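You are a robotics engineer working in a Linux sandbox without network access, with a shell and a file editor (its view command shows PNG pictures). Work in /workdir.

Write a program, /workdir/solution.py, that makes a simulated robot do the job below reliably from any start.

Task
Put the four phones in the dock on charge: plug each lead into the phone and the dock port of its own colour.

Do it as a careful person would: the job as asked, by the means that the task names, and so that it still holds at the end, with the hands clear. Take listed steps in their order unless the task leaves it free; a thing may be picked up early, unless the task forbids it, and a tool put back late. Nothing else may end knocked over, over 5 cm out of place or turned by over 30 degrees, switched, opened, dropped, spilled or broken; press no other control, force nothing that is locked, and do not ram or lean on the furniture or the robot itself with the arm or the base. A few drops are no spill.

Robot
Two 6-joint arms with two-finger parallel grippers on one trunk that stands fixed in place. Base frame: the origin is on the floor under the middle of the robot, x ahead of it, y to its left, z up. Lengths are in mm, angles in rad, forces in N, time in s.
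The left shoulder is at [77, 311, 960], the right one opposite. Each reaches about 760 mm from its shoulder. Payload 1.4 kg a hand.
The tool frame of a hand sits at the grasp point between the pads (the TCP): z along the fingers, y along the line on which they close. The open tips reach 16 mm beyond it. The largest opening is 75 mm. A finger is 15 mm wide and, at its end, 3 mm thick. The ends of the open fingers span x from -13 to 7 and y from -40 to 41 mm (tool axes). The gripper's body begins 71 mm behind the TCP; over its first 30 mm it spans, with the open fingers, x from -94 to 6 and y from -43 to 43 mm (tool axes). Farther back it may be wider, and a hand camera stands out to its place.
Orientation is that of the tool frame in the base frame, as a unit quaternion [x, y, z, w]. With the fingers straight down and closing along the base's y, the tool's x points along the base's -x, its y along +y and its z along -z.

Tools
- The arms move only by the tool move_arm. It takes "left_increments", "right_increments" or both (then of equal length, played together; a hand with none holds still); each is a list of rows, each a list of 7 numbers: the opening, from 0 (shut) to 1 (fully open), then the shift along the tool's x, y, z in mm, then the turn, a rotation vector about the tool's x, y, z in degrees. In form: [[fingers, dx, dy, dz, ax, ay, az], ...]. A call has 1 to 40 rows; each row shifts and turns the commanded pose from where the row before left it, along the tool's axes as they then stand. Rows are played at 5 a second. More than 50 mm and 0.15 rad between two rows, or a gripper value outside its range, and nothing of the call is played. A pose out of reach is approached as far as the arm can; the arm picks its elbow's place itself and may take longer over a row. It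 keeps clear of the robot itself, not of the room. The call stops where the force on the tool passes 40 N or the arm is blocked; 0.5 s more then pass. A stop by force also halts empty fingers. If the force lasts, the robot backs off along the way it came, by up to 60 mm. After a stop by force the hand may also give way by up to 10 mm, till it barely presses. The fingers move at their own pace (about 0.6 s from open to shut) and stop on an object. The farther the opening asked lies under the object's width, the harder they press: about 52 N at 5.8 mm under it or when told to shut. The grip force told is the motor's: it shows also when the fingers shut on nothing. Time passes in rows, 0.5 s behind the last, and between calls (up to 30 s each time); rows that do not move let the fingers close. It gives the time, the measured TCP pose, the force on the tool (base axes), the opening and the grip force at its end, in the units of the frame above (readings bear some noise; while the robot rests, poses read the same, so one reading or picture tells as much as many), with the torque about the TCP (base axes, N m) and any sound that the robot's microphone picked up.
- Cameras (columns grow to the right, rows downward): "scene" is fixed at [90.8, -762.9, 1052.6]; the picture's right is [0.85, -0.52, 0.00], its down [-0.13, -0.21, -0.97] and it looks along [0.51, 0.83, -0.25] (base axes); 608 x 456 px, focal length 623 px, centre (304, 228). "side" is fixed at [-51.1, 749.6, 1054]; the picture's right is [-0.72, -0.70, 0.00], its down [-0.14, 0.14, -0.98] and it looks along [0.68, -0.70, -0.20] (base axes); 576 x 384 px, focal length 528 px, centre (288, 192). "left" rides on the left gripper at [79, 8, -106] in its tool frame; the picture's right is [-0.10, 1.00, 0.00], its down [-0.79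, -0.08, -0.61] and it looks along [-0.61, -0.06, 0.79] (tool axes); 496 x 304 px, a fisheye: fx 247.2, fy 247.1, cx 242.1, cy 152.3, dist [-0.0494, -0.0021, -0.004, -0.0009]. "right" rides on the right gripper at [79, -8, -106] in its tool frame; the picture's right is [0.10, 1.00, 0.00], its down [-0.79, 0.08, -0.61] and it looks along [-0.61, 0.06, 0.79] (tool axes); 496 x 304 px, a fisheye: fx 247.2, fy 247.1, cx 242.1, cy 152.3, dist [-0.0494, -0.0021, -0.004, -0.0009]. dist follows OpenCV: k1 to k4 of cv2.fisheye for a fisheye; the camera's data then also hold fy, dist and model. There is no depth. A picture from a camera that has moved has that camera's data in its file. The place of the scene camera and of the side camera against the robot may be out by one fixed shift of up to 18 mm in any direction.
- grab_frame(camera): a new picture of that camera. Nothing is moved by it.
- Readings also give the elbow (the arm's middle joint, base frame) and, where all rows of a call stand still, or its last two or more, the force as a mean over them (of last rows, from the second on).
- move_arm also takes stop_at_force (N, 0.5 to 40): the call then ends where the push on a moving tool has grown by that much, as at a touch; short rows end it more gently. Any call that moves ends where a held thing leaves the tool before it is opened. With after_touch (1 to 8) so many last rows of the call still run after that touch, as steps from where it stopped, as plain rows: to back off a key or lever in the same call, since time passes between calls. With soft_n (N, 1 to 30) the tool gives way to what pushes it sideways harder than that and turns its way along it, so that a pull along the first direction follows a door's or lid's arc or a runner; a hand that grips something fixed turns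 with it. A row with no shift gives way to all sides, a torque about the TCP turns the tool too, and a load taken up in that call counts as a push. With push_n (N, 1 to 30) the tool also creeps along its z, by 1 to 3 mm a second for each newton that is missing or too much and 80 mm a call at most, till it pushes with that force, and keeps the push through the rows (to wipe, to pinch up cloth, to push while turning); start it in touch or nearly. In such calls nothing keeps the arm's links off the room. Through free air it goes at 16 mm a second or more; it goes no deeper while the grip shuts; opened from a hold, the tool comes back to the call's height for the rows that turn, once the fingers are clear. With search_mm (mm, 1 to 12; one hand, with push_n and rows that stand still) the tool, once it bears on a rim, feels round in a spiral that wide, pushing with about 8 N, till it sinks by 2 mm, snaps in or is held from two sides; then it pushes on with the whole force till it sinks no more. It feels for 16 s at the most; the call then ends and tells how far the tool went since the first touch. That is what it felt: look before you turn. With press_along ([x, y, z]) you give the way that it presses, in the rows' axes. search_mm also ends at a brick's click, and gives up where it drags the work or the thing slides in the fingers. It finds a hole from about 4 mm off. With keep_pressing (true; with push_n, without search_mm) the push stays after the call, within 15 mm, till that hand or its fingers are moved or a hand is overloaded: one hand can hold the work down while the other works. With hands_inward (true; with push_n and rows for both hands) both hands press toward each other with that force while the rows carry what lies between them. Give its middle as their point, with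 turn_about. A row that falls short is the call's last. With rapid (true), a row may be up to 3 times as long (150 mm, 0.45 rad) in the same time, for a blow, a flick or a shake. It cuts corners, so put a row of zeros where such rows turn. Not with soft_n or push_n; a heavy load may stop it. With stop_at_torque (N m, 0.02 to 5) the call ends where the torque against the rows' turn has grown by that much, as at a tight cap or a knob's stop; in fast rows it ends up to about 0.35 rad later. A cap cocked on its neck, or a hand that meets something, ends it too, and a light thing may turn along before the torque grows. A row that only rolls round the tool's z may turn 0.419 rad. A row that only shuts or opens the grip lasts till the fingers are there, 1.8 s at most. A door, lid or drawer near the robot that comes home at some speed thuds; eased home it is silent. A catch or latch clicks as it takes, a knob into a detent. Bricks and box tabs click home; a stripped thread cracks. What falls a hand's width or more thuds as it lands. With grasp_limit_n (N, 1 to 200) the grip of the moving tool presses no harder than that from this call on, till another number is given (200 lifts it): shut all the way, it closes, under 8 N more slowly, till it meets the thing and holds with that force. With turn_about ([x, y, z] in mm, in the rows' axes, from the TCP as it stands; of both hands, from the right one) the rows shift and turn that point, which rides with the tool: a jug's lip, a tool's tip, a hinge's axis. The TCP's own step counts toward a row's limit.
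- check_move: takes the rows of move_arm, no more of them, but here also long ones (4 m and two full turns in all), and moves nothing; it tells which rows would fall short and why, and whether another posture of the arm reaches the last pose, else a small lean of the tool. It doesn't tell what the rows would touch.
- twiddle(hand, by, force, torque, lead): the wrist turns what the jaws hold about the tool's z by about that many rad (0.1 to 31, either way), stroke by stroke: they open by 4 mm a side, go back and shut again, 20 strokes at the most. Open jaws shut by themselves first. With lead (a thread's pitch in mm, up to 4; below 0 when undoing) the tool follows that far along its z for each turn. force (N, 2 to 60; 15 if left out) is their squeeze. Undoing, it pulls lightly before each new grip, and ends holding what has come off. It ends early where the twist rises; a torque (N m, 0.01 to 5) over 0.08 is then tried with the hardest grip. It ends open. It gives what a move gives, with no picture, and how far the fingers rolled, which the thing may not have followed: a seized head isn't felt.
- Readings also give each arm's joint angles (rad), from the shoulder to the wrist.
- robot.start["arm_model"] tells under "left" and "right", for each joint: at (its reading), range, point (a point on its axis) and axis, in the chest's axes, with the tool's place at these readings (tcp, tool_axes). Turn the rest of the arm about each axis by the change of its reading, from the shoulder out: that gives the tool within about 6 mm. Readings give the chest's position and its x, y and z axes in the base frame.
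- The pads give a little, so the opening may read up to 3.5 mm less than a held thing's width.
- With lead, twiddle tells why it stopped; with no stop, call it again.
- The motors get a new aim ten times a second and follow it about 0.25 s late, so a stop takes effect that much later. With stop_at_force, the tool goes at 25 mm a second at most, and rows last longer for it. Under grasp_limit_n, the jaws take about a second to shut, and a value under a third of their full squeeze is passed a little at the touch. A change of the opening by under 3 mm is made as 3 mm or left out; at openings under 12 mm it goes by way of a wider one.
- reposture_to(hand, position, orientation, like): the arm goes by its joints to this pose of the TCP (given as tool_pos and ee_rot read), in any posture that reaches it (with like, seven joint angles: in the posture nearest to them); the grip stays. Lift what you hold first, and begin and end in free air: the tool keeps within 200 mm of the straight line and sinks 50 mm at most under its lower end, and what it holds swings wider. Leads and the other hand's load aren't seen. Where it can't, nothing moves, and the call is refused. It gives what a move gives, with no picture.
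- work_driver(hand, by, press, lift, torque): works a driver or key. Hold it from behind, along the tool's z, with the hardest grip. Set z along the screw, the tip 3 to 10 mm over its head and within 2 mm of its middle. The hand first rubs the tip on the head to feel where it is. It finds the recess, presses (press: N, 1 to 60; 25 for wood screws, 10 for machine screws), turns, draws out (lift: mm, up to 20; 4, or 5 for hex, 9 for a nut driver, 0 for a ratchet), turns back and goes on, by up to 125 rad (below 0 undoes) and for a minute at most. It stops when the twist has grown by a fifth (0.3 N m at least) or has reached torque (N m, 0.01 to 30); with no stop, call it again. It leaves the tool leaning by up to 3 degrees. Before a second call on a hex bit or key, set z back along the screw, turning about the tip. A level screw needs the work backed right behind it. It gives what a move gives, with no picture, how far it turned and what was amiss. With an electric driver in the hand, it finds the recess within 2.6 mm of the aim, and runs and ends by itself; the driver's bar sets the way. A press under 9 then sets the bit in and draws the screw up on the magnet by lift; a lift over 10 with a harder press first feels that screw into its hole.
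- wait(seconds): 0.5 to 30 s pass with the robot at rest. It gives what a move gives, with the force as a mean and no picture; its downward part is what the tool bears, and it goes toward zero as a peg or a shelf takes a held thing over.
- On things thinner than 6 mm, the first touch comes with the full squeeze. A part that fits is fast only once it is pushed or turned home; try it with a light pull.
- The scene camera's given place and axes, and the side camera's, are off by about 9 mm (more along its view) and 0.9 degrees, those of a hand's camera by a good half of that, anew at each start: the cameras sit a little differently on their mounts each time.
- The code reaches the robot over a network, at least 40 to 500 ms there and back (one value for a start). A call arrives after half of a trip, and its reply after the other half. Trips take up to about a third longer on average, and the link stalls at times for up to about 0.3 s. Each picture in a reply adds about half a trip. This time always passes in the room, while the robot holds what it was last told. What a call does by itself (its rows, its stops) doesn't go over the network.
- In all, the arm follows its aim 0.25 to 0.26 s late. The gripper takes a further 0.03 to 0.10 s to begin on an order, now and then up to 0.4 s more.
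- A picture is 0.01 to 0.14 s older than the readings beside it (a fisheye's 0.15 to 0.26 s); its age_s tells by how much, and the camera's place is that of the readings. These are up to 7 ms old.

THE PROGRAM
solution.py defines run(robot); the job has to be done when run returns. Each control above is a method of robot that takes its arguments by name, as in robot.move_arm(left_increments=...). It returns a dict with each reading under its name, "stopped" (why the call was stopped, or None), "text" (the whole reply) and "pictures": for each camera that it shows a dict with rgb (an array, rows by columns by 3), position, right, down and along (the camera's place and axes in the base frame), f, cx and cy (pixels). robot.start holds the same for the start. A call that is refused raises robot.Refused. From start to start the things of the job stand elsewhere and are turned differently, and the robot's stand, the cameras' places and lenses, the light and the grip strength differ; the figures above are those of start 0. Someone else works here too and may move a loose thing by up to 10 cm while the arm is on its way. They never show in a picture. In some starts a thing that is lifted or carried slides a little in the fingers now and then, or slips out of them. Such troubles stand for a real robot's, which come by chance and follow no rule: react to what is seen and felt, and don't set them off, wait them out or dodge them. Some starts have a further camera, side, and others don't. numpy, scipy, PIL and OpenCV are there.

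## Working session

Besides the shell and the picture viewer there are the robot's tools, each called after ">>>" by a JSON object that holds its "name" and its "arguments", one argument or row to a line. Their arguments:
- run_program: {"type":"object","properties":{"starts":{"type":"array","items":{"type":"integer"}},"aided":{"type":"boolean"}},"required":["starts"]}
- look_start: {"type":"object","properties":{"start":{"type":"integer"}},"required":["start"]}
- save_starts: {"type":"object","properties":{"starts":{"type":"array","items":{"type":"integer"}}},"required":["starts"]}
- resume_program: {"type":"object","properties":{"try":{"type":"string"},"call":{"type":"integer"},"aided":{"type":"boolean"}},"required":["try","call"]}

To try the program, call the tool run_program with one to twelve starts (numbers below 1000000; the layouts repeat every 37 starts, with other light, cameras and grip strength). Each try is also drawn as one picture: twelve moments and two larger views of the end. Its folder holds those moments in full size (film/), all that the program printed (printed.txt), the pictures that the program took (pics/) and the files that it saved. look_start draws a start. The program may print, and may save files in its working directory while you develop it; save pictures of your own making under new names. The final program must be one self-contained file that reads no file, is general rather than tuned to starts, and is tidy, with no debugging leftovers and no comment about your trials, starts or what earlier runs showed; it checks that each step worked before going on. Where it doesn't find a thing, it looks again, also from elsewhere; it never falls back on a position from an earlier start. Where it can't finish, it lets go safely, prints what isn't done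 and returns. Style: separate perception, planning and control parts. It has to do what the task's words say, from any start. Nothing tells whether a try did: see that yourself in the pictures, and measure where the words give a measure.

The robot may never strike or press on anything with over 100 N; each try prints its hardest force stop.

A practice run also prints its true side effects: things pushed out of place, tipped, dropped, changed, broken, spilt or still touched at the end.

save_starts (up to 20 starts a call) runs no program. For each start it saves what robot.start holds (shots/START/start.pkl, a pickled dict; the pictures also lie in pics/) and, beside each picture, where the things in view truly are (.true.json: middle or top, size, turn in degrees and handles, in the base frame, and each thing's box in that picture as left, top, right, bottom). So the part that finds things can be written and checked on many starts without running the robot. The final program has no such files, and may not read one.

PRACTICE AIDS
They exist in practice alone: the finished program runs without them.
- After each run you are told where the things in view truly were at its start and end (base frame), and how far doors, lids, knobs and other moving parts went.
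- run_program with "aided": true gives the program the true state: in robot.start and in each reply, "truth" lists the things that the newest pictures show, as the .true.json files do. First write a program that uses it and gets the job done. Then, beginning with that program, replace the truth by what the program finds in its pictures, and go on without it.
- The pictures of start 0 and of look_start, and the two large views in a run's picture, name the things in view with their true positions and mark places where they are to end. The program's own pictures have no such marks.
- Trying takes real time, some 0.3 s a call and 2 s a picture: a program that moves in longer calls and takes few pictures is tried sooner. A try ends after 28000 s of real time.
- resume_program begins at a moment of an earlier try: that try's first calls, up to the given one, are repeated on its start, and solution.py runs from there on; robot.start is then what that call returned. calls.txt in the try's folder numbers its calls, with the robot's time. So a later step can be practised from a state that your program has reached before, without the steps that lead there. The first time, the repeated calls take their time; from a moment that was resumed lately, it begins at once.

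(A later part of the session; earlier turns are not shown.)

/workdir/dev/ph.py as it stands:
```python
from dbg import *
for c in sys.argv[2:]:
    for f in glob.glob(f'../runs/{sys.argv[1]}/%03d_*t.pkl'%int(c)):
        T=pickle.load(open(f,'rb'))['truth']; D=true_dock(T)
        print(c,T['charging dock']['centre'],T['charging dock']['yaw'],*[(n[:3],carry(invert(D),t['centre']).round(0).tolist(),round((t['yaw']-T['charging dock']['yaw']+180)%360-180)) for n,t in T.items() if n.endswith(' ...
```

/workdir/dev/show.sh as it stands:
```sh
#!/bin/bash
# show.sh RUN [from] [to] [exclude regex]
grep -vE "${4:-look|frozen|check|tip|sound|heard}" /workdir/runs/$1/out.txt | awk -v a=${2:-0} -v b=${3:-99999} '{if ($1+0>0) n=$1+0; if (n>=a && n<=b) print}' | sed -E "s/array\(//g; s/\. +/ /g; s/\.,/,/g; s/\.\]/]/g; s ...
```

```bash
cd /workdir; cat src/f_job.py
```

```text
# ======================================================================================
# The job
# ======================================================================================

# The inner leads go first, so that no plug is carried past the plugs of another lead.
SLOT_ORDER = (1, 0, 2, 3)
ROUNDS, TRIES_A_ROUND = 3, 10
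# How far the dock is moved: back from the robot, off a cord under its side, off one under its rear corner, and in all.
BACK_PUSH, SIDE_PUSH, CORNER_CARRY, DOCK_LEEWAY = 35.0, 22.0, 28.0, 40.0
# How far a plug may seem to stand out; more is allowed once it has been pressed home, as phones have some play.
HOME_TOLERANCE, LATCHED_TOLERANCE = 1.5, 3.2


def persist(step, *arguments):
    """Do a step that the job cannot do without, beginning anew a few times if it goes wrong."""
    for _ in range(3):
        with contextlib.suppress(Trouble):
            return step(*arguments)
    return step(*arguments)


class Job:
    """Each arm plugs in the leads on its side while the other holds the dock."""

    def __init__(self, robot):
        self.dock = Dock()
        self.left, self.right = Arm(robot, "left", self.dock), Arm(robot, "right", self.dock)
        self.left.partner, self.right.partner = self.right, self.left
        self.takers = {(slot, shape): self.own_arm(slot) for slot in range(4) for shape in (WIDE, SLIM)}
        self.plugged = set()
        self.tried, self.combs, self.found_at = [], 0, None

    def own_arm(self, slot):
        return self.left if DOCK_PORTS_Y[slot] > 0 else self.right

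    def loose(self, slot):
        return [shape for shape in (WIDE, SLIM) if (slot, shape) not in self.plugged]

    def find_dock(self):
        for arm in (self.left, self.right):
            locate_dock(arm)
            park(arm)
        self.found_at = level(*(self.left.calibration.state + self.right.calibration.state)[Calibration.DOCK] / 2)

    def settle_dock(self):
        """Push the phones back, which slide forward when the dock is moved, and find it anew."""
        seat_phones(self.left)
        seat_phones(self.right)
        self.find_dock()

    def make_room(self, home):
        """Push the dock back if the hands do not fit between it and the robot; off its middle if it has been turned."""
        for _ in range(2):
            back, aside, _ = moved(home, self.left.calibration.dock, DOCK_DEPTH / 2 * X_AXIS)
            leeway = min(BACK_PUSH, np.sqrt(max(0, DOCK_LEEWAY ** 2 - aside ** 2))) - back
            distance = min(plan_room([self.own_arm(slot) for slot in range(4)]), leeway)
            if distance < 8:
                return
            off_middle = np.clip(6 * heading(invert(home) @ self.left.calibration.dock), -41, 41)
            with self.attempt():
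                push_dock(self.left, hand_pose((-12, off_middle, 25), 0, 30), X_AXIS, distance)
                self.settle_dock()

    def take_dock_off(self, slot):
        """Move the dock aside if it stands on the cord of a lead."""
        arm, sightings = self.own_arm(slot), []
        for pose in survey_poses(DOCK_PORTS_Y[slot], False)[:3]:
            arm.fly_near(pose)
            known = self.look_for_lead(arm, slot, sightings)
            if len(known) == 2:
                break
        depth, x = run_under_dock(known.values())
        if depth > 0 and x > DOCK_DEPTH / 2:
            home = self.found_at
            for _ in range(3):
                distance = CORNER_CARRY + arm.sign * moved(home, self.found_at, (x, arm.sign * DOCK_HALF_WIDTH, 0))[1]
                if distance > 12:
                    with self.attempt():
                        lift_dock(arm, distance)
                        self.find_dock()
        elif depth > -CORD_WIDTH:
            push_dock(arm, hand_at(level(70, arm.sign * (DOCK_HALF_WIDTH + 3), 26), 10, -arm.sign * 25), -arm.sign * Y_AXIS, SIDE_PUSH)
            self.find_dock()

    def take_lead_off(self, upper, lower):
        """Lay a lead aside if it lies over the cord of another."""
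        arm, sightings = self.own_arm(upper), []
        arm.fly_near(survey_poses(DOCK_PORTS_Y[upper], False)[0])
        plugs = self.look_for_lead(arm, upper, sightings).values()
        plug = next((plug for plug in plugs if plug.bench.lies_over(plug, self.dock.paints[lower])), None)
        if plug:
            arm.fly_near(hand_pose(plug.pose[:3, 3] + (-125, 0, 125), 0, 0))
            grip = plan_lift(arm, plug._replace(bench=BenchMap(arm.look(), arm.camera, self.dock.boxes(), plug.pose[:3, 3], 200)))
            if grip:
                arm.fly(shifted(grip.hand, HOVER_HEIGHT * Z_AXIS), grip.opening)
                self.use(arm, upper, grip)

    def get_ready(self):
        """Find the dock, free the inner leads of what lies on them, and make room for the hands."""
        persist(self.right.fly_near, hand_pose((330, -400, 230), 0, 10))
        persist(self.find_dock)
        home = self.left.calibration.dock
        for inner, outer in ((1, 0), (2, 3)):
            with self.attempt():
                self.take_lead_off(outer, inner)
            with self.attempt():
                self.take_dock_off(inner)
            persist(park, self.own_arm(inner))
        if apart(home, self.left.calibration.dock) > 6:
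            with self.attempt():
                self.settle_dock()
        self.make_room(home)

    def share_out_ports(self):
        """A port that is out of its arm's reach goes to the other arm."""
        for (slot, shape), arm in self.takers.items():
            port = port_pose(slot, shape)
            if not serves(arm, shape, port) and serves(arm.partner, shape, port):
                self.takers[slot, shape] = arm.partner

    def look_for_lead(self, arm, slot, sightings, near=None):
        """Look ahead, or at a plug near the hand, and bring the sightings of a lead's lying plugs up to date.

        Returns the likeliest of them by shape.
        """
        picture = arm.look()
        middle, radius = (near.pose[:3, 3], 110) if near else (arm.camera[:3, 3] + 140 * X_AXIS, 260)
        bench = BenchMap(picture, arm.camera, self.dock.boxes(), middle, radius)
        seen = find_plugs(picture, arm.camera, bench, self.dock.paints[slot], self.loose(slot))
        sightings[:] = merge_sightings(sightings, seen, bench)
        return {plug.shape: plug for plug in best_reading(sightings, lambda plug: plug.quality - 0.37 + 60 / plug.distance)}

    def grips(self, arm, slot, known, fussy):
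        """The ways to go on with a lead's lying plugs, the best first; None for those that don't work.

        The plug next to the dock should go first: the cord keeps its bend, and so it lies down without a loop.
        A plug that is the other arm's to take is only brought within its reach.
        """
        plugs, movable = sorted(known.values(), key=lambda plug: abs(plug.pose[1, 3])), []
        for plug, uncrowded in itertools.product(plugs, (True, False) if fussy else (False,)):
            taker, port = self.takers[slot, plug.shape], port_pose(slot, plug.shape)
            if taker is arm:
                yield plan_grip(arm, plug, port, uncrowded)
                if not arm.can_reach(*route(arm.hand, port_approach(plug.shape, port, GRIP_TILTS[plug.shape][-1], 4))):
                    continue
            elif is_easy(taker, plug.shape, flat(plug.pose, plug.shape.height / 2)):
                return
            movable.append((arm, taker, plug, [other for other in plugs if other is not plug], uncrowded))
            yield plan_shift(*movable[-1])
            yield plan_draw(*movable[-1], PULL)
        yield from (plan_draw(*move, HOOK) for move in movable)

    def is_worth_trying(self, grip):
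        return grip is not None and sum(old.kind == grip.kind and coincide(old.plug, grip.plug) for old in self.tried) < 2

    def approach_lead(self, arm, slot, fussy):
        """Find a lead's loose plugs and hover over the best grip. Returns it, or None."""
        sightings, poses = [], survey_poses(DOCK_PORTS_Y[slot], len(self.loose(slot)) == 1)
        park(arm.partner)
        for pose in poses:
            arm.fly_near(pose)
            known = self.look_for_lead(arm, slot, sightings)
            for _ in range(5):
                if len(known) < len(self.loose(slot)) and pose is not poses[-1]:
                    break
                grip = next(filter(self.is_worth_trying, self.grips(arm, slot, known, fussy)), None)
                if grip is None:
                    return None
                arm.fly(shifted(grip.hand, HOVER_HEIGHT * Z_AXIS), grip.opening)
                if grip.kind in (PLUG_IN, SHIFT):
                    known = self.look_for_lead(arm, slot, sightings, grip.plug)
                    grip = follow_plug(arm, grip, known.get(grip.plug.shape))
                if grip:
                    return grip
        return None

    def let_go_in_port(self, slot, shape):
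        arm = self.takers[slot, shape]
        self.dock.occupied.add((slot, shape))
        arm.set_opening(shape.width + 8)
        park(arm.partner)
        arm.move(shifted(arm.hand, HOVER_HEIGHT * Z_AXIS), speed=60)

    def plug_in(self, slot, shape, held):
        """Carry the held plug to its port and plug it in. One that is held badly is laid down there with its cord slack."""
        arm, port, snaps = self.takers[slot, shape], port_pose(slot, shape), self.dock.snaps
        tethered = len(self.loose(slot)) == 1
        try:
            arm.move(shifted(arm.hand, SLIDE_HEIGHT * Z_AXIS), speed=40)
            arm.move(*plan_carry(arm, shape, held, port, tethered))
            check_hold(arm, shape)
            hold_dock(arm.partner, port[1, 3])
            insert(arm, shape, self.dock.paints[slot], held, port)
        except Trouble:
            if arm.width > 2:
                put_down(arm, plan_rest(arm, *arm.load, port, tethered))
            raise
        if self.dock.snaps > snaps:
            self.dock.latched.add((slot, shape))
        self.let_go_in_port(slot, shape)

    def push_home(self, slot, shape, out):
        """Push a plug home that stands out of its port by this much."""
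        arm, port = self.takers[slot, shape], port_pose(slot, shape)
        hold_dock(arm.partner, port[1, 3])
        try:
            push_in(arm, shape, grasp_in_port(arm, shape, shifted(port, -out * X_AXIS)), port, STRAIGHT_PUSHES)
            self.dock.latched.add((slot, shape))
        finally:
            self.let_go_in_port(slot, shape)

    def stand_out(self, slot, shape):
        """Look how far a plug stands out of its port: 0 if it is home, None if it is not seen in the port."""
        arm, port = self.takers[slot, shape], port_pose(slot, shape)
        tolerance, views = (LATCHED_TOLERANCE, 1) if (slot, shape) in self.dock.latched else (HOME_TOLERANCE, 2)
        outs, sighted = [], False
        park(arm.partner)
        for pose in port_views(arm.sign, port[1, 3]):
            arm.fly_near(pose)
            with contextlib.suppress(Trouble):
                picture, sighted = sight_dock(arm), True
                out = find_seated_plug(picture, invert(arm.sighting.pose), shape, self.dock.paints[slot], port)
                outs += [] if out is None else [out]
            if sum(out < tolerance for out in outs) >= views:
                return 0
        if not sighted:
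            raise Trouble("the dock is not where it was")
        return max(np.median(outs), tolerance) if outs else None

    def verify(self, slot, shape):
        """See whether a plug is home, and push it home if it stands out."""
        out = self.stand_out(slot, shape)
        self.plugged.discard((slot, shape))
        if out:
            self.push_home(slot, shape, out)
            out = self.stand_out(slot, shape)
        if out is None:
            self.dock.occupied.discard((slot, shape))
        elif out == 0:
            self.plugged.add((slot, shape))

    def verify_all(self):
        self.dock.popped = False
        for slot, shape in sorted(self.plugged):
            with self.attempt():
                self.verify(slot, shape)

    def recover(self):
        """Bring both hands clear, and find the dock anew if it has moved."""
        for arm in (self.left, self.right):
            park(arm)
        self.left.fly_near(hand_pose((-30, 100, 150), 0, 5))
        dock = self.left.calibration.dock
        self.left.look(2.0)
        sighted = self.left.sighting is not None
        park(self.left)
        corners = np.outer((1, -1), DOCK_HALF_WIDTH * Y_AXIS)
        if not sighted or np.linalg.norm(moved(dock, self.left.calibration.dock, corners), axis=1).max() > 7:
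            self.find_dock()

    @contextlib.contextmanager
    def attempt(self):
        """Tell of a step that goes wrong, and get ready to go on."""
        try:
            yield
        except Trouble as trouble:
            print(f"Setback: {trouble}.")
            persist(self.recover)

    def use(self, arm, slot, grip):
        """Do what a grip was planned for, from just above it."""
        self.tried.append(grip)
        if grip.kind == PLUG_IN:
            self.plug_in(slot, grip.plug.shape, pick_up(arm, grip))
            self.verify(slot, grip.plug.shape)
        elif grip.kind == HOOK:
            rake(arm, [grip.hand, *grip.way[1:-1]])
        else:
            (pick_up if grip.kind == SHIFT else pinch_cord)(arm, grip)
            put_down(arm, grip.way)

    def comb_out(self, slot):
        """Bring out the loose end of a lead whose other end is plugged in. Returns whether there was a way to."""
        arm = self.own_arm(slot)
        way = next((plan_comb(arm, slot, shape) for shape in (WIDE, SLIM) if (slot, shape) in self.plugged), None)
        if way is None or self.combs >= 2:
            return False
        self.combs += 1
        park(arm.partner)
        arm.fly(shifted(way[0], HOVER_HEIGHT * Z_AXIS), 0)
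        rake(arm, way)
        return True

    def advance(self, slot, fussy):
        """Plug in one end of a lead, or move it so that this can be done. Returns whether there was a way to."""
        for shape in self.loose(slot):
            if (slot, shape) in self.dock.occupied:
                self.verify(slot, shape)
                return True
        for arm in dict.fromkeys([self.own_arm(slot)] + [self.takers[slot, shape] for shape in self.loose(slot)]):
            grip = self.approach_lead(arm, slot, fussy)
            if grip:
                self.use(arm, slot, grip)
                return True
        return self.comb_out(slot)

    def connect(self, slot):
        """Plug in both ends of a lead, as far as that can be done now."""
        self.tried, self.combs, tries = [], 0, 0
        for _ in range(TRIES_A_ROUND):
            self.share_out_ports()
            if self.dock.popped:
                self.verify_all()
            loose = len(self.loose(slot))
            with self.attempt():
                if not loose or not self.advance(slot, tries < 2):
                    return
            tries = tries + 1 if len(self.loose(slot)) == loose else 0

    def work(self):
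        self.get_ready()
        for _ in range(ROUNDS):
            for slot in SLOT_ORDER:
                self.connect(slot)
            self.verify_all()
            if len(self.plugged) == 8:
                return

    def finish(self):
        """Take the hands clear and tell what is left undone."""
        for arm in (self.left, self.right):
            with contextlib.suppress(Trouble):
                persist(park, arm)
        for slot in range(4):
            lead = f"the {COLOURS[self.dock.paints[slot]]} lead" if self.dock.paints else f"lead {slot + 1}"
            for shape in self.loose(slot):
                print(f"Not done: the {shape.name} plug of {lead} is not in its port.")


def run(robot):
    job = Job(robot)
    try:
        job.work()
    except (Trouble, robot.Refused) as trouble:
        print(f"Giving up: {trouble}.")
    job.finish()
```

```bash
cd /workdir; bash dev/show.sh 087_start329 640 9999 "frozen" | head -80; ls runs/087_start329 | head -20; ls runs/087_start329/*.pkl | wc -l
```

```text
642 hold [64.4 87.3 45.2 -23.8 -20.5 0.4] [0.4 -1.4 27.3]
 643 in hand [-0 -0.1 0 ] ([-35, -124, 34], -1, 90)
 665 lined up [-1.1 0.5 0.4 0 -0 0.4] (111, 0.91) [-4.1 -1.9 0.7] ([-22, -122, 51], 0, 90)
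 667 tip~ [0 -0.3 0.3] F [-4.1 -1.6 1.9]
 669 tip~ [0 -0.3 -0.3] F [-2.4 0.2 6.9]
 671 tip [1.2 0.3 0.3 -0.1 -0.3 -0.3] F [-9.4 -0.3 2.7] ([-20, -122, 51], 0, 90)
 673 tip [2.8 0.2 0.6 -0.1 -0.2 -0.2] F [-14.5 -1.5 0.5] ([-18, -122, 51], 0, 90)
 675 tip [4 0 0.3 -0.1 -0.1 -0.3] F [-17.6 -2.4 1.7] ([-17, -122, 51], 0, 90)
 676 heard: snap
 677 pushed True [-3.4 -1.3 4.2] ([-14, -122, 51], 0, 90)
689 seated slim orange -0.1 (0.83, 0.83) {wide: ([-15, -163, 22], -1, 90), slim: ([-14, -122, 51], 0, 90)}
694 seated slim yellow 0.6 (0.83, 0.89) {wide: ([-13, 165, 22], 0, 91), slim: ([-14, 125, 51], 0, 91)}
697 seated wide yellow 0.2 (0.95, 0.95) {wide: ([-13, 165, 22], 0, 91), slim: ([-14, 125, 51], 0, 91)}
700 seated slim purple 5.2 (0.29, 0.83) {wide: ([-13, 83, 22], 0, 91), slim: ([-19, 43, 51], -1, 91)}
703 seated slim purple 5.1 (0.39, 0.89) {wide: ([-13, 83, 22], 0, 91), slim: ([-19, 43, 51], -1, 91)}
706 seated slim purple 2.6 (0.47, 0.94) {wide: ([-13, 83, 22], 0, 91), slim: ([-19, 43, 51], -1, 91)}
709 seated wide purple 0.5 (1.0, 1.0) {wide: ([-13, 83, 22], 0, 91), slim: ([-19, 43, 51], -1, 91)}
714 seated slim green 0.1 (1.0, 1.0) {wide: ([-15, -80, 22], -2, 91), slim: ([-13, -41, 51], 0, 91)}
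717 seated wide green 1.6 (0.79, 0.79) {wide: ([-15, -80, 22], -2, 91), slim: ([-13, -41, 51], 0, 91)}
720 seated slim orange -0.0 (1.0, 1.0) {wide: ([-15, -163, 22], -1, 90), slim: ([-14, -122, 51], 0, 90)}
723 seated wide orange 0.3 (1.0, 1.0) {wide: ([-15, -163, 22], -1, 90), slim: ([-14, -122, 51], 0, 90)}
FINISHED 8 calls 725 clock 967.4
time 856.4398529529572
011_left.pkl
014_left.pkl
017_left.pkl
020_left.pkl
031_right.pkl
034_right.pkl
037_right.pkl
040_right.pkl
045_left.pkl
048_left.pkl
053_right.pkl
056_right.pkl
069_left.pkl
076_left.pkl
082_left.pkl
092_right.pkl
097_left.pkl
100_left.pkl
104_left.pkl
108_left.pkl
154
```

```bash
cd /workdir/dev; python3 ph.py 087_start329 $(ls ../runs/087_start329/*.pkl | sed -E 's/.*\/0*([0-9]+)_.*/\1/' | awk 'NR%5==0') 700 703 706 709 2>&1 | cut -c1-220
```

```text
31 [576.0, 8.0, 748.0] -88.0 ('ora', [68.0, -123.0, 51.0], 0) ('gre', [69.0, -41.0, 51.0], 0) ('pur', [68.0, 41.0, 51.0], 0) ('yel', [69.0, 123.0, 51.0], 0)
48 [576.0, 8.0, 748.0] -88.0 ('ora', [68.0, -123.0, 51.0], 0) ('gre', [69.0, -41.0, 51.0], 0) ('pur', [68.0, 41.0, 51.0], 0) ('yel', [69.0, 123.0, 51.0], 0)
82 [576.0, 8.0, 748.0] -88.0 ('ora', [68.0, -123.0, 51.0], 0) ('gre', [69.0, -41.0, 51.0], 0) ('pur', [68.0, 41.0, 51.0], 0) ('yel', [69.0, 123.0, 51.0], 0)
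108 [576.0, 8.0, 748.0] -88.0 ('ora', [68.0, -123.0, 51.0], 0) ('gre', [69.0, -41.0, 51.0], 0) ('pur', [68.0, 41.0, 51.0], 0) ('yel', [69.0, 123.0, 51.0], 0)
132 [576.0, 8.0, 748.0] -88.0 ('ora', [68.0, -123.0, 51.0], 0) ('gre', [69.0, -41.0, 51.0], 0) ('pur', [69.0, 41.0, 51.0], 0) ('yel', [69.0, 123.0, 51.0], 0)
155 [576.0, 8.0, 748.0] -88.0 ('ora', [69.0, -123.0, 51.0], 0) ('gre', [69.0, -41.0, 51.0], 0) ('pur', [69.0, 41.0, 51.0], 0) ('yel', [69.0, 123.0, 51.0], 0)
178 [576.0, 8.0, 748.0] -88.0 ('ora', [69.0, -123.0, 51.0], 0) ('gre', [69.0, -41.0, 51.0], 0) ('pur', [69.0, 41.0, 51.0], 0) ('yel', [69.0, 123.0, 51.0], 0)
192 [576.0, 8.0, 748.0] -88.0 ('ora', [69.0, -123.0, 51.0], 0) ('gre', [69.0, -41.0, 51.0], 0) ('pur', [69.0, 41.0, 51.0], 0) ('yel', [69.0, 123.0, 51.0], 0)
208 [576.0, 8.0, 748.0] -88.0 ('ora', [69.0, -123.0, 51.0], 0) ('gre', [69.0, -41.0, 51.0], 0) ('pur', [69.0, 41.0, 51.0], 0) ('yel', [69.0, 123.0, 51.0], 0)
226 [576.0, 8.0, 748.0] -88.0 ('ora', [69.0, -123.0, 51.0], 0) ('gre', [69.0, -41.0, 51.0], 0) ('pur', [69.0, 41.0, 51.0], 0) ('yel', [69.0, 123.0, 51.0], 0)
251 [576.0, 8.0, 748.0] -88.0 ('ora', [68.0, -123.0, 51.0], 0) ('gre', [69.0, -41.0, 51.0], 0) ('pur', [69.0, 41.0, 51.0], 0) ('yel', [69.0, 123.0, 51.0], 0)
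281 [576.0, 8.0, 748.0] -88.0 ('ora', [68.0, -123.0, 51.0], 0) ('gre', [69.0, -41.0, 51.0], 0) ('pur', [69.0, 41.0, 51.0], 0) ('yel', [69.0, 123.0, 51.0], 0)
311 [576.0, 8.0, 748.0] -88.0 ('ora', [68.0, -123.0, 51.0], 0) ('gre', [69.0, -41.0, 51.0], 0) ('pur', [69.0, 41.0, 51.0], 0) ('yel', [70.0, 123.0, 51.0], 0)
337 [576.0, 8.0, 748.0] -88.0 ('ora', [68.0, -123.0, 51.0], 0) ('gre', [69.0, -41.0, 51.0], 0) ('pur', [69.0, 41.0, 51.0], 0) ('yel', [70.0, 123.0, 51.0], 0)
354 [576.0, 8.0, 748.0] -88.0 ('ora', [68.0, -123.0, 51.0], 0) ('gre', [69.0, -41.0, 51.0], 0) ('pur', [69.0, 41.0, 51.0], 0) ('yel', [70.0, 123.0, 51.0], 0)
383 [576.0, 8.0, 748.0] -88.0 ('ora', [69.0, -123.0, 51.0], 0) ('gre', [69.0, -41.0, 51.0], 0) ('pur', [69.0, 41.0, 51.0], 0) ('yel', [70.0, 123.0, 51.0], 0)
435 [576.0, 8.0, 748.0] -88.0 ('ora', [69.0, -123.0, 51.0], 0) ('gre', [69.0, -41.0, 51.0], 0) ('pur', [69.0, 41.0, 51.0], 0) ('yel', [70.0, 123.0, 51.0], 0)
453 [576.0, 8.0, 748.0] -88.0 ('ora', [69.0, -123.0, 51.0], 0) ('gre', [69.0, -41.0, 51.0], 0) ('pur', [69.0, 41.0, 51.0], 0) ('yel', [70.0, 123.0, 51.0], 0)
497 [576.0, 8.0, 748.0] -88.0 ('ora', [69.0, -123.0, 51.0], 0) ('gre', [69.0, -41.0, 51.0], 0) ('pur', [69.0, 41.0, 51.0], 0) ('yel', [69.0, 124.0, 51.0], -1)
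522 [576.0, 8.0, 748.0] -88.0 ('ora', [69.0, -123.0, 51.0], 0) ('gre', [69.0, -41.0, 51.0], 0) ('pur', [69.0, 41.0, 51.0], 0) ('yel', [69.0, 124.0, 51.0], -1)
549 [576.0, 8.0, 748.0] -88.0 ('ora', [69.0, -123.0, 51.0], 0) ('gre', [70.0, -41.0, 51.0], 0) ('pur', [69.0, 41.0, 51.0], 0) ('yel', [69.0, 124.0, 51.0], -1)
578 [576.0, 8.0, 748.0] -88.0 ('ora', [69.0, -123.0, 51.0], 0) ('gre', [70.0, -41.0, 51.0], 0) ('pur', [69.0, 41.0, 51.0], 0) ('yel', [69.0, 124.0, 51.0], -1)
599 [577.0, 8.0, 748.0] -88.0 ('ora', [68.0, -123.0, 51.0], 0) ('gre', [69.0, -41.0, 51.0], 0) ('pur', [68.0, 41.0, 51.0], 0) ('yel', [68.0, 124.0, 51.0], -1)
631 [577.0, 8.0, 748.0] -88.0 ('ora', [68.0, -123.0, 51.0], 0) ('gre', [69.0, -41.0, 51.0], 0) ('pur', [63.0, 41.0, 51.0], -1) ('yel', [68.0, 124.0, 51.0], 0)
654 [577.0, 8.0, 748.0] -88.0 ('ora', [68.0, -123.0, 51.0], 0) ('gre', [69.0, -41.0, 51.0], 0) ('pur', [63.0, 41.0, 51.0], -1) ('yel', [68.0, 124.0, 51.0], 0)
673 [577.0, 8.0, 748.0] -88.0 ('ora', [68.0, -123.0, 51.0], 0) ('gre', [69.0, -41.0, 51.0], 0) ('pur', [63.0, 41.0, 51.0], -1) ('yel', [68.0, 124.0, 51.0], 0)
700 [577.0, 8.0, 748.0] -88.0 ('ora', [68.0, -123.0, 51.0], 0) ('gre', [69.0, -41.0, 51.0], 0) ('pur', [63.0, 41.0, 51.0], -1) ('yel', [68.0, 124.0, 51.0], 0)
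717 [577.0, 8.0, 748.0] -88.0 ('ora', [68.0, -123.0, 51.0], 0) ('gre', [69.0, -41.0, 51.0], 0) ('pur', [63.0, 41.0, 51.0], -1) ('yel', [68.0, 124.0, 51.0], 0)
700 [577.0, 8.0, 748.0] -88.0 ('ora', [68.0, -123.0, 51.0], 0) ('gre', [69.0, -41.0, 51.0], 0) ('pur', [63.0, 41.0, 51.0], -1) ('yel', [68.0, 124.0, 51.0], 0)
703 [577.0, 8.0, 748.0] -88.0 ('ora', [68.0, -123.0, 51.0], 0) ('gre', [69.0, -41.0, 51.0], 0) ('pur', [63.0, 41.0, 51.0], -1) ('yel', [68.0, 124.0, 51.0], 0)
706 [577.0, 8.0, 748.0] -88.0 ('ora', [68.0, -123.0, 51.0], 0) ('gre', [69.0, -41.0, 51.0], 0) ('pur', [63.0, 41.0, 51.0], -1) ('yel', [68.0, 124.0, 51.0], 0)
709 [577.0, 8.0, 748.0] -88.0 ('ora', [68.0, -123.0, 51.0], 0) ('gre', [69.0, -41.0, 51.0], 0) ('pur', [63.0, 41.0, 51.0], -1) ('yel', [68.0, 124.0, 51.0], 0)
```

```bash
cd /workdir; grep -n "purple" runs/087_start329/out.txt | grep -E "seated|TROUBLE|picked|grip" | cut -c1-200 | head -30; grep -E "heard|sound" runs/087_start329/out.txt | head -30
```

```text
39:152 seated slim purple -0.3 (1.0, 1.0) {'wide': (array([-29., 223.,   4.]), 52, 90), 'slim': (array([-13.,  42.,  51.]), 0, 90)}
66:242 seated wide purple 0.2 (1.0, 1.0) {'wide': (array([-13.,  83.,  22.]), 0, 90), 'slim': (array([-13.,  42.,  51.]), 0, 90)}
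215:700 seated slim purple 5.2 (0.29, 0.83) {'wide': (array([-13.,  83.,  22.]), 0, 91), 'slim': (array([-19.,  43.,  51.]), -1, 91)}
216:703 seated slim purple 5.1 (0.39, 0.89) {'wide': (array([-13.,  83.,  22.]), 0, 91), 'slim': (array([-19.,  43.,  51.]), -1, 91)}
217:706 seated slim purple 2.6 (0.47, 0.94) {'wide': (array([-13.,  83.,  22.]), 0, 91), 'slim': (array([-19.,  43.,  51.]), -1, 91)}
218:709 seated wide purple 0.5 (1.0, 1.0) {'wide': (array([-13.,  83.,  22.]), 0, 91), 'slim': (array([-19.,  43.,  51.]), -1, 91)}
       139 heard: snap
       229 heard: snap
       298 heard: snap
       359 heard: snap
       454 heard: snap
       536 heard: snap
       602 heard: snap
       676 heard: snap
```

```bash
cd /workdir; bash dev/show.sh 087_start329 595 645 "frozen" | head -40; cd dev; python3 ph.py 087_start329 $(ls ../runs/087_start329/*.pkl | sed -E 's/.*\/0*([0-9]+)_.*/\1/' | awk '$1>=595 && $1<=635') | cut -c1-200
```

```text
 595 tip~ [0.5 0.4 -0.3] F [-3.4 -2.2 2.4]
 597 tip~ [1.3 -1 -0.4] F [-4.4 -1.8 4.3]
 599 tip [2.4 -0.1 0.2 -0 -0.1 0.3] F [-3.1 2 -1.5] ([-23, -164, 22], 0, 89)
 601 tip [5.7 0.6 0.2 -0.2 0.1 0.2] F [-10.6 -0.7 -1.1] ([-20, -163, 23], -1, 89)
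 602 heard: snap
 603 pushed True [0.6 0 2 ] ([-15, -163, 22], 0, 89)
615 seated wide orange -0.0 (1.0, 1.0) {wide: ([-15, -163, 22], 0, 89), slim: ([-27, -345, 4], -48, 90)}
 618 plugs orange [(slim, [-16, -357, 4, -50], 0.87, 301)]
 619 grip [-29 -342 0 -50 -30 0] 27.0
 look 621 right [-29 -341 30 -50 -30 -0] [0 0 0 0 0 0] None
 621 plugs orange [(slim, [-17, -357, 3, -48], 0.81, 172)]
 630 touch [-32.6 -341.8 0.5 -47.4 -29.9 -0.7] aim [-31.1 -341.1] [0.8 2.3 8 ]
 look 631 right [-33 -342 0 -47 -30 -1] [0 0 0 0 0 0] None
632 picked slim w 11.8 [1.3 -1 -0.1] (0.97, 0.97)
 634 carry [[-18, -357, 72], [-21, -123, 72], [-21, -123, 33]]
642 hold [64.4 87.3 45.2 -23.8 -20.5 0.4] [0.4 -1.4 27.3]
 643 in hand [-0 -0.1 0 ] ([-35, -124, 34], -1, 90)
599 [577.0, 8.0, 748.0] -88.0 ('ora', [68.0, -123.0, 51.0], 0) ('gre', [69.0, -41.0, 51.0], 0) ('pur', [68.0, 41.0, 51.0], 0) ('yel', [68.0, 124.0, 51.0], -1)
601 [577.0, 8.0, 748.0] -88.0 ('ora', [68.0, -123.0, 51.0], 0) ('gre', [69.0, -41.0, 51.0], 0) ('pur', [68.0, 41.0, 51.0], 0) ('yel', [68.0, 124.0, 51.0], -1)
615 [577.0, 8.0, 748.0] -88.0 ('ora', [68.0, -123.0, 51.0], 0) ('gre', [69.0, -41.0, 51.0], 0) ('pur', [63.0, 41.0, 51.0], -1) ('yel', [68.0, 124.0, 51.0], 0)
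618 [577.0, 8.0, 748.0] -88.0 ('ora', [68.0, -123.0, 51.0], 0) ('gre', [69.0, -41.0, 51.0], 0) ('pur', [63.0, 41.0, 51.0], -1) ('yel', [68.0, 124.0, 51.0], 0)
621 [577.0, 8.0, 748.0] -88.0 ('ora', [68.0, -123.0, 51.0], 0) ('gre', [69.0, -41.0, 51.0], 0) ('pur', [63.0, 41.0, 51.0], -1) ('yel', [68.0, 124.0, 51.0], 0)
631 [577.0, 8.0, 748.0] -88.0 ('ora', [68.0, -123.0, 51.0], 0) ('gre', [69.0, -41.0, 51.0], 0) ('pur', [63.0, 41.0, 51.0], -1) ('yel', [68.0, 124.0, 51.0], 0)
```

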